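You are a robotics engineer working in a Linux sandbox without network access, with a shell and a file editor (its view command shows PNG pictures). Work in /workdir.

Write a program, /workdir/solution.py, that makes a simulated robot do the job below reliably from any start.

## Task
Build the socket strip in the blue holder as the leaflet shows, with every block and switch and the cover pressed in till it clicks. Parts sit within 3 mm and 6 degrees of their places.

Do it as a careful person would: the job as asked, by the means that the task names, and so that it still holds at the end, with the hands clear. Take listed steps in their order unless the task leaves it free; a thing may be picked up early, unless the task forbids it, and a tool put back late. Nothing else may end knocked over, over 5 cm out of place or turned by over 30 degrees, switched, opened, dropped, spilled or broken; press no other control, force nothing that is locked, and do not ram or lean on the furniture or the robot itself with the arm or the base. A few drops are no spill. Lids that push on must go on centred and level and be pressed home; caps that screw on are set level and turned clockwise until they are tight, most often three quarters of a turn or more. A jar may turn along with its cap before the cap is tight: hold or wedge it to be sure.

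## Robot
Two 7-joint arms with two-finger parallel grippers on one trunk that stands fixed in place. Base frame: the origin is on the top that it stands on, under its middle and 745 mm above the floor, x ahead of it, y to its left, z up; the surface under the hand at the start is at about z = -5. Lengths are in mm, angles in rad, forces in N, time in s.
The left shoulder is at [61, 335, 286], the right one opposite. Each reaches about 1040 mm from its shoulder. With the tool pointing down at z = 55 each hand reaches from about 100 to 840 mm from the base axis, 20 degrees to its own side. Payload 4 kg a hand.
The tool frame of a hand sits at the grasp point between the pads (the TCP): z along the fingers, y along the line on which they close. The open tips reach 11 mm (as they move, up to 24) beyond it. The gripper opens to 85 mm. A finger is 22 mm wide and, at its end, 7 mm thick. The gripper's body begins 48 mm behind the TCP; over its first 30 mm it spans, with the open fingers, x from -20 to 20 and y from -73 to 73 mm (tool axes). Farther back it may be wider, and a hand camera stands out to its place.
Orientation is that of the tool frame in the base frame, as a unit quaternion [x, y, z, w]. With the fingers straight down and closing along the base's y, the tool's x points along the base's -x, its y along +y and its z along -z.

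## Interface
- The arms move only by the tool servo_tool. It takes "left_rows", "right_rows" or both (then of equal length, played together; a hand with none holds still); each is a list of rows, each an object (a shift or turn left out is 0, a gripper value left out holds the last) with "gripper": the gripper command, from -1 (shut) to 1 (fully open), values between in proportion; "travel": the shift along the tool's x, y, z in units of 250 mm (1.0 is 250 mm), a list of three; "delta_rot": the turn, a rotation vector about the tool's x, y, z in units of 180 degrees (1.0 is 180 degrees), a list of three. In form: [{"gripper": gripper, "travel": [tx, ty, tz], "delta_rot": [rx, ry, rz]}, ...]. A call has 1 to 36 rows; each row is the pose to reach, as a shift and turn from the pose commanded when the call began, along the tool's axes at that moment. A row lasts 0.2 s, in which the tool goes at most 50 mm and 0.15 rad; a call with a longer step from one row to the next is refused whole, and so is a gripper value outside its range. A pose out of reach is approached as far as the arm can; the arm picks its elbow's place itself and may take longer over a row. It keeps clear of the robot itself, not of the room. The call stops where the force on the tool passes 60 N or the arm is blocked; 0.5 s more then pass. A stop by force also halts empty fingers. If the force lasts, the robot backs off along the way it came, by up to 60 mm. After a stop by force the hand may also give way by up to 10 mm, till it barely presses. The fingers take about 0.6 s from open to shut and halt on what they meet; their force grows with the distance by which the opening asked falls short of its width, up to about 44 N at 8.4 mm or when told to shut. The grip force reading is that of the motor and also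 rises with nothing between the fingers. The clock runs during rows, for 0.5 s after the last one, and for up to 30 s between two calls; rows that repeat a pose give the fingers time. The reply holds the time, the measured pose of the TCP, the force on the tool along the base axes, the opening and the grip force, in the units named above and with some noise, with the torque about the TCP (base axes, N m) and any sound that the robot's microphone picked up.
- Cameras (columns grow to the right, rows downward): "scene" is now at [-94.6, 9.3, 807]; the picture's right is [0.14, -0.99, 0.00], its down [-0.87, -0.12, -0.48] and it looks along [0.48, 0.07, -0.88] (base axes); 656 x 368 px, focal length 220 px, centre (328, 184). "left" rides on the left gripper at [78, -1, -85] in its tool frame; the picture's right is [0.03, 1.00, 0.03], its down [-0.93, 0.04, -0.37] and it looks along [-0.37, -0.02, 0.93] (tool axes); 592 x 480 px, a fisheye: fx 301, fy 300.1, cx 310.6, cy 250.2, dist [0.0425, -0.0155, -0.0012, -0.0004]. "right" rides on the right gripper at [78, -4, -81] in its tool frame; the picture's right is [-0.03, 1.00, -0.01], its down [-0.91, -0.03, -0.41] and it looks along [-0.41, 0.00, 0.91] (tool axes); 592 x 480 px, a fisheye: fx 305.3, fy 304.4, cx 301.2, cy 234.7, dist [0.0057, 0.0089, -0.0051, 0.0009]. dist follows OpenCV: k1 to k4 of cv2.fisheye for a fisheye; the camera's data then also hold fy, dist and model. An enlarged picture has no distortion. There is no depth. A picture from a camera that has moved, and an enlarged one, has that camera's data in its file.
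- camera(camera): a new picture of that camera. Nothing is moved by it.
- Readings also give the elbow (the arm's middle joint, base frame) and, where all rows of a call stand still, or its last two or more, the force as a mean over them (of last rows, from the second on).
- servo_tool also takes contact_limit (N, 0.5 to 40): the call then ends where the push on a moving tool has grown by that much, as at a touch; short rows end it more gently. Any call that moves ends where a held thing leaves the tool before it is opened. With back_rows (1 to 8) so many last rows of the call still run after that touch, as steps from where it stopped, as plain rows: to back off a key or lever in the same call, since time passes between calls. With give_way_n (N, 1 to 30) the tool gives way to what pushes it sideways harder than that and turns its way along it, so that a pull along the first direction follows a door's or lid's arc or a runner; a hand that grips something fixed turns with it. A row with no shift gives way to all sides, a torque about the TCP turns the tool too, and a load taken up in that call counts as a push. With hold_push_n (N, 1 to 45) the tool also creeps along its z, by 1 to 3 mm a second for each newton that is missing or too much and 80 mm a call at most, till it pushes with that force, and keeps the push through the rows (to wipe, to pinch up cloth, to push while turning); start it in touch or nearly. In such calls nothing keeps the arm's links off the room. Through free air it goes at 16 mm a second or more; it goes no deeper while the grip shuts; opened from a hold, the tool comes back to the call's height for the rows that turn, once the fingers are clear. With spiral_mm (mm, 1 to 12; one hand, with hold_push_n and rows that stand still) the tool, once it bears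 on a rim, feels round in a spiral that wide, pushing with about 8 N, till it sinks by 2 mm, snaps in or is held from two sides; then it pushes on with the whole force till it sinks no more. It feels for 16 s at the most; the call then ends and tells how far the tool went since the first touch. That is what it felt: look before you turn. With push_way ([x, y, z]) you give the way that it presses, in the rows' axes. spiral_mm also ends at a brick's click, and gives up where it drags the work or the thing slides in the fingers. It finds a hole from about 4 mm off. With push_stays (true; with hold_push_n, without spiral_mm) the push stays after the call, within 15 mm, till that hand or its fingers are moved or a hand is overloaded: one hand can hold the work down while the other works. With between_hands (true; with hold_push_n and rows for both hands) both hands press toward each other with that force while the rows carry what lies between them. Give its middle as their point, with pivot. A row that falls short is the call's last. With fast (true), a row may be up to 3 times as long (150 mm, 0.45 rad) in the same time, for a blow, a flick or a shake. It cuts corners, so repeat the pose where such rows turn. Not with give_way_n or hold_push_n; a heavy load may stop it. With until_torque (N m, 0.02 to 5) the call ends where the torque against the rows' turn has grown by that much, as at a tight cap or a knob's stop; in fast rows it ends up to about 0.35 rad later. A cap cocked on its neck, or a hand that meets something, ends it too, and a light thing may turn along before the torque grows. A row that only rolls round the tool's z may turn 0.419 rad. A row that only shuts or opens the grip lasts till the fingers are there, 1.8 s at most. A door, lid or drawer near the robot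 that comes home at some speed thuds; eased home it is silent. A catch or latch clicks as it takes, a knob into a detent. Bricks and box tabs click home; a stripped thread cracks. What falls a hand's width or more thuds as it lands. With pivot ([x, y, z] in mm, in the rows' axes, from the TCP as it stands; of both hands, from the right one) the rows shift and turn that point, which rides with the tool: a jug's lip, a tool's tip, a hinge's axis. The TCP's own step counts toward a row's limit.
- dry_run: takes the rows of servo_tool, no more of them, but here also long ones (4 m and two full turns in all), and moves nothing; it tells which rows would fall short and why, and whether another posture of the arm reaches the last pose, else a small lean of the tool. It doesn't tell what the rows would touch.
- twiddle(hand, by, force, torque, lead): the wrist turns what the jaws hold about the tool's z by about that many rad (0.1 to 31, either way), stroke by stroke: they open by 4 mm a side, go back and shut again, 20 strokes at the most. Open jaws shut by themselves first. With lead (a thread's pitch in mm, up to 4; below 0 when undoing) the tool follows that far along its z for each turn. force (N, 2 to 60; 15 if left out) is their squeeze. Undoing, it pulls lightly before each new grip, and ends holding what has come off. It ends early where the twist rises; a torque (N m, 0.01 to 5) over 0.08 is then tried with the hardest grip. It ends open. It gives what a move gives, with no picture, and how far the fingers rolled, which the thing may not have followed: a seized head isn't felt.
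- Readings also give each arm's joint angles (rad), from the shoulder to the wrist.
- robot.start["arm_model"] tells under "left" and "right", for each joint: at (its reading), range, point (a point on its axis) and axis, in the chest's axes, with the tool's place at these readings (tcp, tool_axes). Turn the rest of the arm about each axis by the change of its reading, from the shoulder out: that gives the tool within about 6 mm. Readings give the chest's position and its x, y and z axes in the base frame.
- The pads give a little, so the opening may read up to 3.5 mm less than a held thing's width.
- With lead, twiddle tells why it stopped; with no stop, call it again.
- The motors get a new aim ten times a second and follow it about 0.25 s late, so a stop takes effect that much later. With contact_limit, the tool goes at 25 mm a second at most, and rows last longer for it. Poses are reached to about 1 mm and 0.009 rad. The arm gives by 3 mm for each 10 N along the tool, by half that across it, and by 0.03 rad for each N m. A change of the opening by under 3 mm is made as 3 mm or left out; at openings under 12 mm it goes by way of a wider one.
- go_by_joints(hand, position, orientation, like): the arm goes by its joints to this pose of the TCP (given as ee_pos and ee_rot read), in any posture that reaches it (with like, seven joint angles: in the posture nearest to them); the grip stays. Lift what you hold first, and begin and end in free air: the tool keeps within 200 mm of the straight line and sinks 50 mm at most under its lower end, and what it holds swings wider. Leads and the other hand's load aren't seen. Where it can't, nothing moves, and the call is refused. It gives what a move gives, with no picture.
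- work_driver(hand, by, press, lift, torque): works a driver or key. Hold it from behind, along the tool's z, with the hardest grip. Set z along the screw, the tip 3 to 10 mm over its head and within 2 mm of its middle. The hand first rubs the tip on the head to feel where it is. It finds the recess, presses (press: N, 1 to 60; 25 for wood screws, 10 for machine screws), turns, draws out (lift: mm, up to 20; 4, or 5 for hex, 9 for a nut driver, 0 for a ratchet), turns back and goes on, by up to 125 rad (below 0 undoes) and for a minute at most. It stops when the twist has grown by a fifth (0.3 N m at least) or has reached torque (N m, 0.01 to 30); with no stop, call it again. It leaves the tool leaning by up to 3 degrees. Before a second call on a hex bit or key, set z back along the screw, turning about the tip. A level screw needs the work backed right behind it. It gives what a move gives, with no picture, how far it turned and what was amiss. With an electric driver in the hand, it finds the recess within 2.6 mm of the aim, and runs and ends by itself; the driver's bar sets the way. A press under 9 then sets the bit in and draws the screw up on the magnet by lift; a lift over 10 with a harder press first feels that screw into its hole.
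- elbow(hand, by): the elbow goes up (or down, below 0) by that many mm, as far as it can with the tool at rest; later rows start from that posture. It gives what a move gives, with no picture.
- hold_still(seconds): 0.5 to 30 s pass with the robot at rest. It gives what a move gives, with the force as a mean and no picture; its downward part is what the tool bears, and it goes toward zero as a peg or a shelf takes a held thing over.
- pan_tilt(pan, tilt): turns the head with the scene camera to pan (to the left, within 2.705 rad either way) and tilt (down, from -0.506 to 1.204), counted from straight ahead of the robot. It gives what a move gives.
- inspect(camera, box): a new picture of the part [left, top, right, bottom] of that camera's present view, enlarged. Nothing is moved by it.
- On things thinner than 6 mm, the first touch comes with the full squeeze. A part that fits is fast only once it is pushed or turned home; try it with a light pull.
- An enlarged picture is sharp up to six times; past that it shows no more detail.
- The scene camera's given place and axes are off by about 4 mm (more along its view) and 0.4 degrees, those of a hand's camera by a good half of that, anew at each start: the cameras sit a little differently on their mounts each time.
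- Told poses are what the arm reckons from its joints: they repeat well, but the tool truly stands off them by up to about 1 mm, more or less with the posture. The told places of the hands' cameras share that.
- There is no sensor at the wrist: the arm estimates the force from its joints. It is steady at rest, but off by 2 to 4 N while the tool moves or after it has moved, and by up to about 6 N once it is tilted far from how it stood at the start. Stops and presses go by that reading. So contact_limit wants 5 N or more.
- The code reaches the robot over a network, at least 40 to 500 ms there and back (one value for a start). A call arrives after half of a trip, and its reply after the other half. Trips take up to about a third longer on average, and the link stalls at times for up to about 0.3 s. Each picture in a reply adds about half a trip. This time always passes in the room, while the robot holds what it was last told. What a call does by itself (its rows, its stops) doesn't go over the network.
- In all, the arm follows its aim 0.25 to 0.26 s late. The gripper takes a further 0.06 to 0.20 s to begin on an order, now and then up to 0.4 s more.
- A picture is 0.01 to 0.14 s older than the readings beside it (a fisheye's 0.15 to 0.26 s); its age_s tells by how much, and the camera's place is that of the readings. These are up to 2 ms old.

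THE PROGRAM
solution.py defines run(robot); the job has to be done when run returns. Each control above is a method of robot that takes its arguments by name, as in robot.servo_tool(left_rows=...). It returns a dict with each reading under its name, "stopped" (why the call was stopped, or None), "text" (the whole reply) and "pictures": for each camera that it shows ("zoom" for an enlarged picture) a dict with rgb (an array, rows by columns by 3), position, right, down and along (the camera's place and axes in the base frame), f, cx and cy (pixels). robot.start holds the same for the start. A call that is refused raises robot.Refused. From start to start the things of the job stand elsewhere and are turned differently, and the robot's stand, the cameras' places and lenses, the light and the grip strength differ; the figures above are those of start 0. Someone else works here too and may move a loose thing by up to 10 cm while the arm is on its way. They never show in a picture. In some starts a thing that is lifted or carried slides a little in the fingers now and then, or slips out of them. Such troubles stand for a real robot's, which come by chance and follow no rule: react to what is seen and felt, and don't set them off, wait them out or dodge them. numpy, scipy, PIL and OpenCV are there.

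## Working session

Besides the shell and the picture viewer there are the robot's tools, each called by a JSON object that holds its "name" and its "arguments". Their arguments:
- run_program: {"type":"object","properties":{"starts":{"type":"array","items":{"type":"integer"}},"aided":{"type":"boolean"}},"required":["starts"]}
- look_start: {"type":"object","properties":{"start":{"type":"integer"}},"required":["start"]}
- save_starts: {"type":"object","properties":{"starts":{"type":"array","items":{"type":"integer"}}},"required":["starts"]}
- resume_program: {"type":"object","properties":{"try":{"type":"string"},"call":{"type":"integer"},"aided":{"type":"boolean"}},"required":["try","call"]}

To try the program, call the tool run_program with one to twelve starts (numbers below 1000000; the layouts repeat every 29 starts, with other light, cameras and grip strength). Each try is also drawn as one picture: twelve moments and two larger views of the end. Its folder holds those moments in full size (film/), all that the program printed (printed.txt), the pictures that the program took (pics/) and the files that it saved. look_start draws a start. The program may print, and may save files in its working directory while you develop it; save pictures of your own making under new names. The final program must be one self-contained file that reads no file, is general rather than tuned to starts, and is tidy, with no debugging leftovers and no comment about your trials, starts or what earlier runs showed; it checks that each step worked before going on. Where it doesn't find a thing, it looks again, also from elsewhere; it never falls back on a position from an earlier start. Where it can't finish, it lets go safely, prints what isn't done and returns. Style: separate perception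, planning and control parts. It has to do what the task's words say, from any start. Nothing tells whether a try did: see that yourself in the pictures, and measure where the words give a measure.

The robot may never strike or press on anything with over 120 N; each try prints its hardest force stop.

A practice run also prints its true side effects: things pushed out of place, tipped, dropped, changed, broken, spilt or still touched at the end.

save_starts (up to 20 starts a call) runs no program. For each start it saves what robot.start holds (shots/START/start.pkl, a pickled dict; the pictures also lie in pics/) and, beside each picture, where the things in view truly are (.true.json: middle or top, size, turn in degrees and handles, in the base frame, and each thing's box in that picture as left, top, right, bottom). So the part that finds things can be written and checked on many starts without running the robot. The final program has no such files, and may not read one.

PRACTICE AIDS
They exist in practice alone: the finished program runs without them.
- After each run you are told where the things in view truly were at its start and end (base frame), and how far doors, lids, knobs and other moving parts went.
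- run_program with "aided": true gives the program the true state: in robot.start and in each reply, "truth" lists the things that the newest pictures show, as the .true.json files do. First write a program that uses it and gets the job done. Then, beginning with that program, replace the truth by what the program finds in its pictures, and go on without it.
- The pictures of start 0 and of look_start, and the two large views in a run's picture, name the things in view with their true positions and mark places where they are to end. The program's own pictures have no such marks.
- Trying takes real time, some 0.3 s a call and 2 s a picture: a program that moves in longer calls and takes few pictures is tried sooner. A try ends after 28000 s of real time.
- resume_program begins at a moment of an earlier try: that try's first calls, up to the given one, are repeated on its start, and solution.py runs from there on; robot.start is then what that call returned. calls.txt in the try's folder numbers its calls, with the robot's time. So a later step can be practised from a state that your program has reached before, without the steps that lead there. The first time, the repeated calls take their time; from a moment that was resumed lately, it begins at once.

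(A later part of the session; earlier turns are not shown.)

```bash
cd /workdir && wc -l src/*.py && cat src/35_search.py
```

```text
    13 src/00_head.py
   187 src/10_geometry.py
   118 src/15_robot.py
   205 src/20_kit.py
   255 src/30_vision.py
   312 src/35_search.py
    52 src/38_clutter.py
   263 src/40_bench.py
   141 src/50_space.py
   286 src/55_plan.py
   178 src/60_arm.py
   388 src/70_build.py
  2398 total
# ======================================================================
# Perception: finding things
# ======================================================================

TABLE_LOW, TABLE_HIGH = np.array([-40, -620]), np.array([680, 780])
NOMINAL_TABLE_Z = -5.0
LEAST_LIKENESS, GOOD_LIKENESS = 0.42, 0.5


def table_places(step, z, low=TABLE_LOW, high=TABLE_HIGH):
    return grid(np.arange(low[0], high[0], step), np.arange(low[1], high[1], step), [z])[:, :, 0]


def table_grey(views):
    """The colour that some views give to the table between the arms."""
    places = table_places(8, NOMINAL_TABLE_Z, (40, -250), (280, 250))
    colours = [view.sample(view.project(places))[view.shows(places)] for view in views]
    return np.median(np.vstack([PLAIN_GREY, *colours]), 0) + 1


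def wall_evidence(view, places, span):
    """For each place 1 where a view turns greener within span rows and else stays alike, -1 where it shows the floor."""
    colours, seen = np.log(view.sample(view.project(places)) + 5), view.shows(places)
    red, green, blue = np.moveaxis(colours[span:] - colours[:-span], -1, 0)
    alike = seen[:-span] & (np.abs(green) < 0.5) & (np.abs(red - blue) < 0.18)
    greener = cv2.erode(np.clip((green - np.maximum(red, blue)) / 0.05 - 0.5, 0, 1) * alike, np.ones((3, 2)))
    return (greener - (colours[span:, :, 0] > colours[span:, :, 2] + 0.8)) * seen[span:]


def find_wall(views):
    """The frame on the line where the table meets the green wall behind it, with x into the wall; or None."""
    lines = []
    for rest in yaws(1, 160):
        places = rest(grid(range(300, 1000, 6), range(-900, 901, 20), [NOMINAL_TABLE_Z])[:, :, 0])
        lengths = 20 * sum(wall_evidence(view, places, 6).sum(1) for view in views)
        lines.append((lengths.max(), rest.moved(places[lengths.argmax()].mean(0))))
    length, wall = max(lines, key=lambda line: line[0])
    log('wall', length, wall.p, np.degrees(heading(wall.R[:, 0])), max(l for l, p in lines if p.gap(wall)[0] > 120))  #dbg
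    return wall if length > 300 else None


def yaws(step, span=360, rest=Pose()):
    """A pose turned about the vertical in steps of some degrees."""
    return [rest.turned(EZ * angle) for angle in np.radians(np.arange(-span / 2, span / 2, step))]


def sharpest(views, point, count):
    showing = [view for view in views if view.shows(point[None], 15 * view.density(point))[0]]
    return sorted(showing, key=lambda view: -view.density(point))[:count]


def paint_cover(views, paint, places):
    """For each place the share of a paint (given by its number) in the views that show the place."""
    seen = np.array([view.shows(places) for view in views])
    shares = np.array([view.read(view.paints, paint, places) for view in views])
    return ((shares * seen).sum(0) / (seen.sum(0) + 0.5)).astype(np.float32)


def paint_peaks(views, shape, z, count):
    """The few poses at the height z in which the paints on top of a long, flat thing fit best."""
    step, margin = 4.0, 60
    places = table_places(step, z)
    (rows, columns), covers, peaks = places.shape[:2], {}, []
    for paint in set(shape.dabs[:, 6]):
        cover = paint_cover(views, paint, places + EZ * shape.dabs[0, 2])
        expanses = cv2.morphologyEx(cv2.GaussianBlur(cover, (0, 0), 1.5), cv2.MORPH_OPEN, disc(13))
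        covers[paint] = np.pad(cv2.GaussianBlur(cover, (0, 0), 0.6) - expanses, margin)
    for rest in yaws(2):
        corners = np.round(rest(shape.dabs[:, :3])[:, :2] / step).astype(int) + margin
        score = sum(covers[paint][i:i + rows, j:j + columns] for (i, j), paint in zip(corners, shape.dabs[:, 6]))
        for _ in range(count):
            i, j = np.unravel_index(score.argmax(), score.shape)
            peaks.append((score[i, j], rest.moved(places[i, j])))
            score[max(i - 4, 0):i + 5, max(j - 4, 0):j + 5] = 0
    chosen = []
    for _, pose in sorted(peaks, key=lambda peak: -peak[0]):
        if len(chosen) < count and all(np.greater(pose.gap(other), (16, 0.2)).any() for other in chosen):
            chosen.append(pose)
    return chosen


class Template:
    """Some edges and the dabs of a shape in each of several rests (poses over the origin)."""

    def __init__(self, shape, rests):
        edges = shape.edges[::len(shape.edges) // 120 + 1]
        self.count = len(rests)
        self.edges = Edges.join(edges.placed(rest) for rest in rests)
        self.dabs = np.concatenate([np.hstack([rest(shape.dabs[:, :3]), shape.dabs[:, 3:6] @ rest.R.T, shape.dabs[:, 6:]])
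                                    for rest in rests])

    def scores(self, views, places, slack):
        """How well each rest fits the views at each of some places that lie close together."""
        middle, sums, counts = places.mean(0), np.zeros((2, self.count, len(places))), np.zeros((2, self.count, 1))
        for view in views:
            eye, maps = view.camera.p - middle, view.evidence(slack * view.f[0] / view.camera.p[2])
            angles = np.round(heading(view.trace(self.edges, Pose(middle))[1].T) * DIRECTIONS / np.pi) % DIRECTIONS
            cues = [(self.edges.points, self.edges.facing(eye), len(PAINTS) + angles),
                    (self.dabs[:, :3], self.dabs[:, 3:6] @ unit(eye) > 0.25, self.dabs[:, 6])]
            for k, (points, facing, channels) in enumerate(cues):
                shown = facing & view.shows(points + middle, 15)
                owners = np.repeat(np.eye(self.count, dtype=np.float32), len(shown) // self.count, 1)[:, shown]
                sums[k] += owners @ view.sweep(maps, channels[shown], points[shown], places)
                counts[k] += owners.sum(1, keepdims=True)
        return (sums / (counts + [[[40]], [[2]]])).mean(0)


def rough_poses(views, shape, rests, places, slack):
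    """For each patch of the places the best placement of a shape, the best first."""
    template, found = Template(shape, rests), []
    while len(places):
        close = np.abs(places - places[0] - 30 * EX).max(1) < 36
        patch, places = places[close], places[~close]
        scores = template.scores(sharpest(views, patch.mean(0), 4), patch, slack)
        rest, place = np.unravel_index(scores.argmax(), scores.shape)
        found.append((scores.max(), rests[rest].moved(patch[place])))
    return [pose for _, pose in sorted(found, key=lambda entry: -entry[0])]


def fit_level(views, shape, pose, reaches, rise=0.0):
    """Refines the pose of a thing that rests on a level top."""
    shift, swivel = 2 * reaches[0], 2 * reaches[0] / np.linalg.norm(shape.half)

    def posed(x):
        return pose.turned(EZ * x[3]).moved(x[:3])

    x, share = fit_edges(views, lambda i, x: (shape.edges_in(views[i], posed(x)), posed(x)),
                         lambda i, x, points: posed(x)(points), (shift, shift, rise, swivel), reaches)
    return posed(x), share


def fit_free(views, shape, pose, reaches):
    """Refines the pose of a thing that may lie at any angle."""
    radii = np.sqrt(shape.half @ shape.half - shape.half ** 2)
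    return fit_pose(views, shape, pose, reaches[0] / np.array([1, 1, 1, *radii]), reaches)[0]


def outline_match(views, shape, pose, reach=0.6):
    """From 0 to 1, how many of the edges that a shape should show in a pose are there."""
    seen = [(view, shape.edges_in(view, pose)) for view in views]
    hits = [match_edges(view, edges, pose, reach)[2] for view, edges in seen if len(edges)]
    return np.concatenate([np.zeros(len(shape.edges) // 20), *hits]).mean()


def paint_match(views, shape, pose):
    """The paints of the dabs that a shape should show in a pose, and how much of each is there."""
    seen = [(view, shape.dabs_in(view, pose)) for view in views]
    return np.hstack([np.zeros((2, 0))] + [(dabs[:, 6], view.read(view.paints, dabs[:, 6], pose(dabs[:, :3])))
                                           for view, dabs in seen])


def likeness(views, shape, pose):
    """From 0 to 1, how well both the outline and the colours in the views agree with a pose."""
    return outline_match(views, shape, pose) * (0.2 + 0.8 * np.mean([0.5, *paint_match(views, shape, pose)[1]]))


def best_fit(views, shape, poses, reaches):
    """The likeness and pose of the best among some rough poses, after each is refined."""
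    fits = [(-1.0, None)]
    for pose in poses:
        chosen = sharpest(views, pose.p, 5)
        pose = fit_level(chosen, shape, pose, reaches)[0]
        fits.append((likeness(chosen, shape, pose), pose))
    return max(fits, key=lambda fit: fit[0])


def find_flat(views, shape, z, count=6):
    """Likeness and pose of a long, flat thing whose origin is at the height z."""
    return best_fit(views, shape, paint_peaks(views, shape, z, count), (8, 6, 4, 3, 2, 1.5))


def rough_base(views):
    """Likeness, pose and scale of the base in its blue holder."""
    return max(((*find_flat(views, base_shape().at_scale(scale), NOMINAL_TABLE_Z - TABLE_Z * scale, 2), scale)
                for scale in (0.9, 0.94, 0.98, 1.02, 1.06, 1.1)), key=lambda fit: fit[0])


def leaflet_sighting(views, base, wall, table_z):
    """Likeness and pose of the leaflet that stands between the base and the wall."""
    shape, rests = leaflet_shape(), yaws(3, 72, Pose(R=wall.R @ turn(EY * (LEAFLET_LEAN - QUARTER))))
    places = table_places(9, table_z).reshape(-1, 3)
    places = places[Box.between((120, -400, -99), (450, 400, 99)).placed(Pose(base.p, wall.R)).distance(places) < 0]
    return best_fit(views, shape, rough_poses(views, shape, rests, places, 6)[:24], (12, 8, 5, 3, 2))


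def block_rests(shape):
    """Every way in which a block can rest on the table at the origin, in steps of 15 degrees."""
    faces = [(Pose(), 180), (Pose().turned(EY * QUARTER), 360), (Pose().turned(EX * QUARTER), 360)]
    if shape.half[0] == shape.half[1]:
        faces.pop()
    return [rest for face, span in faces for rest in yaws(15, span, face.raised(np.abs(face.R[2]) @ shape.half))]


def bare_cover(views, places):
    """For each place on the table 1 where a view shows it bare, 0 where none does, a half where none shows it."""
    seen = np.array([view.shows(places) for view in views])
    bare = np.array([view.read(view.bare, 0, places) for view in views])
    return np.where(seen.any(0), (bare * seen).max(0), 0.5)


def standing_free(views, shape, pose):
    """The share of the table close round a block that is bare."""
    up = np.abs(pose.R[2]) > 0.7
    ring = shape.body.grown(np.where(up, -99, 7)).placed(pose).surface(5)
    ring = ring[shape.body.placed(pose).distance(ring) > 6]
    return bare_cover(views, ring - EZ * shape.half[up]).mean()


def island_map(views, places):
    """Which of the places (4 mm apart) have something small on them, with bare table round it."""
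    bare = bare_cover(views, places).astype(np.float32)
    rings = [disc(radius) - np.pad(disc(radius - 1), 1) for radius in (6, 7, 9)]
    free = np.max([cv2.filter2D(bare, -1, ring / ring.sum()) for ring in rings], 0)
    covered = np.max([(1 - view.read(view.bare, 0, places)) * view.shows(places) for view in views], 0)
    return (free > 0.6) & (cv2.blur(covered, (7, 7)) > 0.5)


def block_sightings(views, shape, paint, places, islands):
    """Likeness and pose for each of the places that may show a certain block."""
    cover = paint_cover(views, list(PAINTS).index(paint), places + EZ * 1.5 * shape.half.min())
    likely = places[islands & (cv2.dilate(cover, disc(5)) > 0.15)]
    fits = [best_fit(views, shape, [pose], (4, 3, 2, 1.5))
            for pose in rough_poses(views, shape, block_rests(shape), likely, 3)
            if standing_free(views, shape, pose) > 0.55]
    return [(score * standing_free(views, shape, pose), pose) for score, pose in fits]


def tumbles(shape, last):
    """Ways in which a fallen thing may lie, in groups that differ in their yaw; a long one keeps near its last heading."""
    if shape.long:
        return [yaws(2, 24, Pose(R=turn(EZ * heading(last.R[:, 0])) @ turn(EY * pitch) @ turn(EX * roll)))
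                for pitch, roll in product((0, 0.04, -0.04), np.radians(range(-135, 136, 15)))]
    ups = unit(np.tan(Box(Pose(), (2, 2, 2)).surface(1) * np.pi / 8) + 1e-6 * EX)
    return [yaws(15, rest=Pose(R=swing(up, EZ))) for up in ups[ups @ (1, 0.01, 0) > 0]]


def is_credible(views, shape, pose):
    """Whether each paint of a shape shows. What shows no colour needs a close outline, as holes look like it too,
    and a long thing needs its marks, as there are many long edges."""
    paints, shares = paint_match(views, shape, pose)
    if {list(PAINTS)[int(paint)] for paint in paints} <= {"black", "grey"} and outline_match(views, shape, pose) < 0.76:
        return False
    if shape.long and mark_evidence(views, shape, pose, shape.marks) < 0.12:
        return False
    return all(np.mean([0.5, *shares[paints == paint]]) > 0.2 for paint in set(paints))


def credible_fits(views, shape, poses):
    """Refines rough poses of a fallen thing, and gives the credible ones with their merits, the best first.

    What it lies on may tint it, so a very close outline makes up for colours that are off."""
    fits = []
    for pose in (fit_free(views, shape, pose, CLOSE_REACHES) for pose in poses):
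        score = likeness(views, shape, pose) + 3 * max(0.0, outline_match(views, shape, pose) - 0.77)
        if score > GOOD_LIKENESS and is_credible(views, shape, pose):
            fits.append((score + 0.3 * mark_evidence(views, shape, pose, shape.marks), pose))
    return sorted(fits, key=lambda fit: -fit[0])


def stray_sightings(views, shape, last, places):
    """The poses, best first, in which a fallen thing seems to lie with its middle at one of some places."""
    if not shape.long:
        places = places[sum(paint_cover(views, paint, places) for paint in set(shape.dabs[:, 6])) > 0.35]
    rough = [pose for rests in tumbles(shape, last) for pose in rough_poses(views, shape, rests, places, 3)[:4]]
    fits = credible_fits(views, shape, [last, *rough])
    if fits and shape.long:
        fits += credible_fits(views, shape, [fits[0][1] @ Pose(EX * shift) for shift in range(-64, 65, 8)])
    log('strays', len(places), sorted([round(float(s[0]), 2) for s in fits])[::-1][:8])  #dbg
    return [pose for _, pose in sorted(fits, key=lambda fit: -fit[0])]


def mark_evidence(views, shape, pose, marks):
    """Above 0 if those of the marks that should be seen in this pose are there, below 0 if they are missing."""
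    seen = [(view, shape.edges_in(view, pose, marks)) for view in views]
    hits = np.concatenate([[]] + [match_edges(view, edges, pose, 0.5)[2] for view, edges in seen if len(edges)])
    return (hits - 0.3).sum() / (len(hits) + 10)


def sort_out_faces(views, shape, pose, trust):
    """The pose of a block after trying every way of laying it in the place where it was seen."""
    level, fits = pose.R[:, np.abs(pose.R[2]).argmin()], []
    foot = pose.p - EZ * (np.abs(pose.R[2]) @ shape.half)
    for tip, span in ((EX * 0, 180), (EX * np.pi, 180), (EY * QUARTER, 360), (EX * QUARTER, 360)):
        face = Pose(foot).turned(tip).turned(EZ * heading(level))
        for rest in yaws(90, span, face.raised(np.abs(face.R[2]) @ shape.half)):
            fit = fit_level(views, shape, rest, CLOSE_REACHES)[0]
            fit = min(fit, fit @ Pose(R=turn(EZ * np.pi)), key=lambda twin: twin.gap(pose)[1])
            score = likeness(views, shape, fit)
            merit = score + 0.5 * mark_evidence(views, shape, fit, shape.marks) + trust * (fit.gap(pose)[1] < 0.5)
            fits.append((merit, score, fit))
    log('faces', sorted([(round(float(m), 2), round(float(s), 2), round(np.degrees(f.gap(pose)[1]))) for m, s, f in fits])[::-1][:3])  #dbg
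    return max(fits, key=lambda fit: fit[0])[2]


def fit_hold(views, shape, hold):
    """The tool's pose in the frame of a held part, which may have slid between the pads, or None."""
    across, tool, fits = np.abs(hold.R[:, 1]), views[0].tool, []
    keep('hold', views, (shape, hold))  #dbg
    heavy = bool(shape.long and shape.half[1] > 10)
    angles = np.array([0, 0.2, -0.2] + [0.55, -0.55] * heavy) * BLOCK_TOP / shape.half.max()
    guesses = [(0.3, 0, 0, 0.1)] + [(2, shift, angle, 0.02 * (shift == angle))
                                    for shift, angle in product((0, 4, -4, 8, -8), angles)]
    for slack, shift, angle, bonus in guesses:
        spread = [*np.maximum(slack * (1 - across), 0.2), *(0.001 + across * slack / np.linalg.norm(shape.half))]
        start = tool @ Pose(EX * shift).turned(EY * angle, FINGERTIPS) @ hold.inverse()
        pose = fit_pose(views, shape, start, spread, CLOSE_REACHES[-2 if slack < 1 else 2:])[0]
        fits.append((outline_match(views, shape, pose, 0.3) + bonus, pose.inverse() @ tool))
    log('hold', [(round(float(s), 2), (h.inverse().p - hold.inverse().p).round(1).tolist(), round(float(np.degrees(rotvec_of(h.R.T @ hold.R)[1])), 1)) for s, h in [fits[0], max(fits[1:], key=lambda f: f[0])]])  #dbg
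    score, hold = max(fits, key=lambda fit: fit[0])
    return hold if score > LEAST_LIKENESS else None
```

```bash
cd /workdir && cat src/70_build.py
```

```text
# ======================================================================
# Control: the job
# ======================================================================

SURVEY_BOX = (130, 30, 470, 330)
MOST_BUMPS, MOST_SETBACKS, MOST_STEPS = 3, 10, 40
LEAST_PROUD, MOST_PROUD = -4.0, 2.0


class Builder:
    """Builds the strip part by part, and looks before and after each move."""

    def __init__(self, robot):
        self.robot, self.bench = robot, Bench()
        self.arms = {side: Arm(robot, side) for side in SIDES}
        self.planner = Planner(self.bench, self.arms)
        self.surveys, self.views = 0, []

    def build(self):
        for arm in self.arms.values():
            with suppress(Setback):
                arm.move(arm.aim.raised(max(0.0, Clutter.TALL + 70 - arm.aim.p[2])))
        self.look_for_wall()
        self.persist(self.survey, lambda: self.bench.base.pose)
        self.persist(self.touch_base, lambda: self.bench.touched)
        self.persist(self.read_leaflet, lambda: self.bench.order)
        for part in self.bench.order:
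            self.planner.shunned.clear()
            self.persist(partial(self.advance, part), lambda: part.seated)

    def persist(self, step, done):
        """Repeats a step till its goal is met, and gives up after too many setbacks."""
        setbacks = 0
        for _ in range(MOST_STEPS):
            try:
                step()
            except Setback as setback:
                log('SETBACK', setback)  #dbg
                setbacks += 1
                if setbacks == MOST_SETBACKS:
                    raise setback
                self.raise_hands()
                self.bench.in_doubt = True
            if done():
                return
        raise Setback("no headway")

    def advance(self, part):
        """Does the next thing that a part needs on its way into the strip."""
        log('--', part)  #dbg
        if part.entered:
            self.press(part)
        elif self.bench.in_doubt or not part.pose:
            self.survey()
            self.search(part)
        elif part.hides_its_top():
            self.examine(part)
        else:
            self.carry(part)

    def withdraw(self):
        self.raise_hands()
        for side in SIDES * 2:
            with suppress(Setback):
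                if self.bench.wall:
                    self.park(self.arms[side])

    # Getting about

    def raise_hands(self):
        for arm in self.arms.values():
            with suppress(Setback):
                self.rise(arm)

    def rise(self, arm):
        above = lifted(arm.aim, self.bench.table_z)
        if above.gap(arm.aim)[0] > 1:
            arm.move(above)

    def steer(self, arm, q, load=None):
        if arm.bumps >= MOST_BUMPS:
            raise Setback(f"the {arm.side} arm keeps meeting something that is not seen")
        way = self.planner.space(arm.side, other_q=self.planner.other(arm.side).q).way(arm.q, q, arm.opening, load)
        try:
            if way is None:
                raise Setback(f"no free way for the {arm.side} arm")
            for stop in way:
                arm.travel(stop)
        except Setback as setback:
            self.planner.shun(arm.side, q)
            if OUT_OF_REACH in str(setback):
                self.planner.out_of_reach.append((arm.side, q[:4]))
            raise

    def park(self, arm):
        if not self.planner.is_waiting(arm):
            self.steer(arm, self.planner.waiting[arm.side])

    def go(self, side, q, load=None):
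        """Brings an arm into a posture once the other has made room, and returns it."""
        try:
            self.park(self.planner.other(side))
        except Setback:
            self.park(self.arms[side])
            self.park(self.planner.other(side))
        self.steer(self.arms[side], q, load)
        return self.arms[side]

    # Looking

    def look_for_wall(self):
        views = []
        for pans in ((-0.3, 0.3), (-0.9, 0.9)):
            for pan in pans:
                self.robot.pan_tilt(pan=pan, tilt=0.95)
                picture = self.robot.camera(camera="scene")["pictures"]["scene"]
                views.append(View(picture, "head", Pose(), Lens.told_pose(picture)))
            keep('wall', views, None)  #dbg
            self.bench.wall = find_wall(views)
            if self.bench.wall:
                return
        raise Setback("the wall behind the table is not in sight")

    def survey(self):
        self.look_round()
        self.take_stock()

    def look_round(self):
        """Takes views of the whole table, each time from other places."""
        self.views, shift = [], turn(EZ * 2.4 * self.surveys)[:2, 0] * (60 if self.surveys else 0)
        self.surveys += 1
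        for side, stations in STATIONS.items():
            for q in (self.planner.station(side, eye + shift, target, yaw) for eye, target, yaw in stations):
                with suppress(Setback):
                    if q is not None:
                        arm, other = self.go(side, q), self.planner.other(side)
                        if not arm.calibrated:
                            arm.calibrate()
                        self.views.append(arm.picture(SURVEY_BOX).block(other.chain.solids(other.q)))
        keep('survey', self.views, self.bench)  #dbg

    def take_stock(self):
        if not self.bench.take_stock(self.views):
            raise Setback("the holder, the rack or the leaflet is not in sight")
        for view in self.views:
            arm = self.arms[view.side]
            arm.mount, arm.grey = view.tool.inverse() @ view.camera, view.grey
        log('bench', round(self.bench.scale * 100, 2), self.bench.table_z, [(str(t), t.pose and t.pose.p.round(1).tolist()) for t in self.bench.kit])  #dbg

    def touch_base(self):
        """Feels the true height of the base, and corrects the survey by it."""
        self.bench.level(self.bear_on(self.bench.base, 12, LIGHT_PRESS)[0] + PAD_GIVE)
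        self.take_stock()

    def look_from(self, point, sights, radius):
        """Views of a point from one of some offsets."""
        outlook = self.planner.outlook(point, sights)
        if not outlook:
            return []
        arm = self.go(*outlook)
        self.planner.shun(*outlook)
        arm.grip(FULL_OPENING)
        return arm.look([point], radius)

    def search(self, part):
        """Follows the leads to a lost part with close looks, and also notes what it has knocked aside."""
        while not part.pose:
            if not part.leads:
                raise Setback(f"the {part} is nowhere to be seen")
            spot, views = np.array([*part.leads.pop(0), self.bench.table_z + 20]), []
            for way in yaws(90):
                with suppress(Setback):
                    views += self.look_from(spot, sights_round(way(EX + EY), (0, 25, -25), (60, 72), (280, 340)), SEARCH_RADIUS)
            keep('drop', views, (str(part), spot, self.bench))  #dbg
            near = [other for other in self.bench.parts if np.linalg.norm(other.last_pose.p - spot) < SEARCH_RADIUS]
            for thing in dict.fromkeys([part, *near]):
                if len(views) > 1 and not thing.pose:
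                    self.bench.find_stray(thing, views, spot)
            if part.pose:
                self.bench.map_clutter(self.views)

    def read_leaflet(self):
        if self.bench.in_doubt:
            self.look_round()
            self.bench.find_leaflet(self.views, self.bench.base.pose)
            self.take_stock()
        leaflet = self.bench.leaflet.pose
        sights = sights_round(leaflet.R[:, 2], (0, 25, -25), (45, 30), (300, 380))
        for view in self.look_from(leaflet(np.mean(LEAFLET_SWITCH_SPOTS, 0)), sights, 75):
            keep('leaflet', [view], leaflet)  #dbg
            colours = read_leaflet(view, leaflet)
            if colours:
                return self.bench.assign_seats(colours)
        raise Setback("the leaflet cannot be read")

    def examine(self, part):
        """Looks at the ends of a lying block till it has seen the top."""
        views = []
        for end in (part.pose.R[:, 2], -part.pose.R[:, 2]):
            if not part.examined:
                views += self.look_from(part.pose.p, sights_round(end, (25, -25, 45, -45), (45, 35), (230, 300)), 40)
                if views:
                    self.confirm(part, views)
        part.examined = True

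    def confirm(self, part, views):
        if not self.bench.confirm(part, views):
            raise Setback(f"the {part} is not where it was")

    def sight_base(self, arm, part, leave, hold):
        """Measures the base from above a seat, past the held part, and returns the seat's pose."""
        seat = self.bench.base.pose.inverse() @ leave.pose
        for distance in (60, 100, 140) if part is self.bench.cover else (0,):
            if distance:
                arm.move(self.planner.aside(leave, part.load(hold), distance))
            views = arm.look(leave.pose(part.shape.spots()), 60)
            if self.bench.confirm_base(views, [box.placed(arm.tool @ hold.inverse()) for box in part.shape.solids]):
                return self.bench.base.pose @ seat
        raise Setback("the base is not where it was")

    def check_hold(self, arm, part, grasp):
        """The tool's pose in the frame of the part as that now sits in the fingers."""
        pose = arm.tool @ grasp.hold.inverse()
        hold = arm.holds(grasp.width) and fit_hold(arm.look(pose(part.shape.spots()), 34), part.shape, grasp.hold)
        if not hold:
            raise Setback(f"the {part} has slipped")
        return hold

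    # Handling

    def carry(self, part):
        """Takes a part and leaves it in its seat, or on the table in a pose that is nearer to that."""
        route = self.planner.route(part, tight=False) or self.planner.route(part, tight=True)
        if not route:
            if part.stray:
                part.lose(part.last_pose)
            raise Setback(f"no way to bring the {part} to its seat")
        take, leave = route[:2]
        arm = self.go(take.grasp.side, take.q)
        arm.grip(max(take.grasp.opening, 45))
        self.confirm(part, arm.look(part.pose(part.shape.spots()), 40))
        if np.less_equal(part.pose.gap(take.pose), (6, 0.15)).all():
            self.pick(arm, part, take)
            self.deliver(arm, part, take, leave)

    def pick(self, arm, part, take):
        tool = part.pose @ take.grasp.hold
        arm.grip(take.grasp.opening)
        try:
            self.lower(arm, tool)
            if take.grasp.tight:
                arm.move(tool.raised(-2))
            arm.grip(0)
            log('grip', take.grasp.width, arm.opening)  #dbg
            if not arm.holds(take.grasp.width):
                raise Setback(f"the fingers missed the {part}")
        except Setback:
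            self.planner.shun(arm.side, take.q)
            part.lose(part.pose)
            arm.grip(take.grasp.opening)
            raise

    def deliver(self, arm, part, take, leave):
        """Brings the part that a hand has just taken to its next visit, places it there and lets go."""
        grasp, load = take.grasp, part.load(take.grasp.hold)
        origin, part.pose = part.pose, None
        try:
            self.rise(arm)
            self.go(arm.side, leave.q, load)
            place = self.insert if leave.into_seat else self.set_down
            place(arm, part, leave, self.check_hold(arm, part, grasp))
        except Setback:
            self.planner.shun(arm.side, leave.q)
            last_pose = arm.tool @ grasp.hold.inverse()
            over_its_slot = part in self.bench.rails and not part.stray and np.hypot(*(last_pose.p - origin.p)[:2]) < 5
            if self.put_back(arm, take, origin @ grasp.hold, load) or over_its_slot:
                part.pose = origin
            else:
                part.lose(last_pose)
            raise
        part.stray = False
        arm.grip(grasp.opening)
        self.rise(arm)

    def lower(self, arm, tool):
        arm.move(overhead(tool, self.bench.table_z), poised(tool))
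        arm.feel(tool)
        arm.settle()

    def set_down(self, arm, part, leave, hold):
        tool = leave.pose @ hold
        height = self.planner.lowest(leave.grasp, tool, np.arange(0, 5, 0.5))
        if height is None:
            raise Setback(f"no room to set the {part} down")
        self.lower(arm, tool.raised(height + 3))
        arm.move(tool.raised(height - 0.5), pace=2.0)
        part.pose = leave.pose

    def insert(self, arm, part, leave, hold):
        """Lowers a part into the mouth of its seat, and pushes a slender one home if the fingers have room.

        A part that has slid down in the fingers is in before the hand is low; to lift it would lift the base."""
        tool = self.sight_base(arm, part, leave, hold) @ hold
        rim = entry_height(part, self.bench.scale)
        lowest = self.planner.lowest(leave.grasp, tool, np.arange(0, rim - 2.2, 0.5))
        if lowest is None:
            raise Setback(f"no room to put the {part} in")
        height = max(lowest, rim - ENTRY_DEPTHS.get(part.kind, 7.0))
        inside = tool.p[2] + (height + 1.2 if part.shape.long else rim - 0.2 * (rim - height))
        arm.clicked, all_the_way = False, part.shape.slender and lowest == 0
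        try:
            self.lower(arm, tool.raised(rim + 3))
            arm.move(tool.raised(height), pace=2.0)
            log('insert', rim, height, arm.tool.p - tool.p)  #dbg
            if all_the_way or arm.tool.p[2] > inside:
                arm.grope(PRESS_IN_GRIP if all_the_way else NUDGE)
                log('groped', arm.tool.p - tool.p, arm.clicked)  #dbg
            if not arm.clicked and arm.tool.p[2] > inside:
                raise Setback(f"the {part} does not go in")
        except Setback:
            if not arm.is_caught():
                raise
        arm.ease()
        part.entered, part.seated = True, arm.clicked and arm.tool.p[2] < tool.p[2] + 3
        part.pose = self.bench.seat_of(part) if part.seated else arm.tool @ hold.inverse()

    def put_back(self, arm, take, tool, load):
        """Returns what is still in the fingers to where it was taken, else lets go low; tells whether it is back."""
        back = False
        arm.grip(0)
        with suppress(Setback):
            self.rise(arm)
            if not arm.is_empty():
                self.steer(arm, take.q, load)
                self.lower(arm, tool)
                back = True
        with suppress(Setback):
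            if not arm.is_empty() and arm.tool.p[2] > tool.p[2] + CLOSING_IN:
                arm.feel(arm.aim.raised(self.bench.table_z + 12 - arm.aim(FINGERTIPS)[2]))
        arm.grip(max(take.grasp.opening, arm.opening + 6))
        return back

    def bear_on(self, thing, height, force):
        """Presses on a thing with the fingertips from a height above its seat.

        Tells how far above the seat the thing then stood, and whether it clicked."""
        plan = self.planner.press(thing)
        if not plan:
            raise Setback(f"no way to press on the {thing}")
        arm = self.go(plan.grasp.side, plan.q)
        self.planner.shun(arm.side, plan.q)
        arm.grip(plan.grasp.width)
        if thing in self.bench.blocks:
            self.bench.confirm_base(arm.look([plan.pose.p], 60), thing.solids())
        tool = self.bench.seat_of(thing) @ plan.grasp.hold
        try:
            self.lower(arm, tool.raised(height))
            return arm.push(force, height - LEAST_PROUD).p[2] - tool.p[2], arm.clicked
        finally:
            self.raise_hands()

    def press(self, part):
        """Presses a part home, harder and harder till it clicks; a rail only has to lie on the floor of its slot."""
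        for tries_left in (2, 1, 0):
            with suppress(Setback):
                force = FAIR_PRESS if part in self.bench.rails and tries_left == 2 else FIRM_PRESS
                proud, clicked = self.bear_on(part, entry_height(part, self.bench.scale) + 1, force)
                log('proud', proud)  #dbg
                if proud < LEAST_PROUD:
                    break
                if proud < MOST_PROUD + clicked and (clicked or not tries_left or part is not self.bench.cover):
                    part.pose, part.seated = self.bench.seat_of(part), True
                    return
        part.lose(self.bench.seat_of(part))
        raise Setback(f"the {part} does not go home")


def run(robot):
    robot = Spy(robot)  #dbg
    builder = Builder(robot)
    robot.builder = builder  #dbg
    try:
        builder.build()
    except (Setback, robot.Refused) as trouble:
        print(f"Stopped: {trouble}.")
    builder.withdraw()
    missing = [str(part) for part in builder.bench.parts if not part.seated]
    print(f"Not done: {', '.join(missing)}." if missing else "The socket strip is built.")
```

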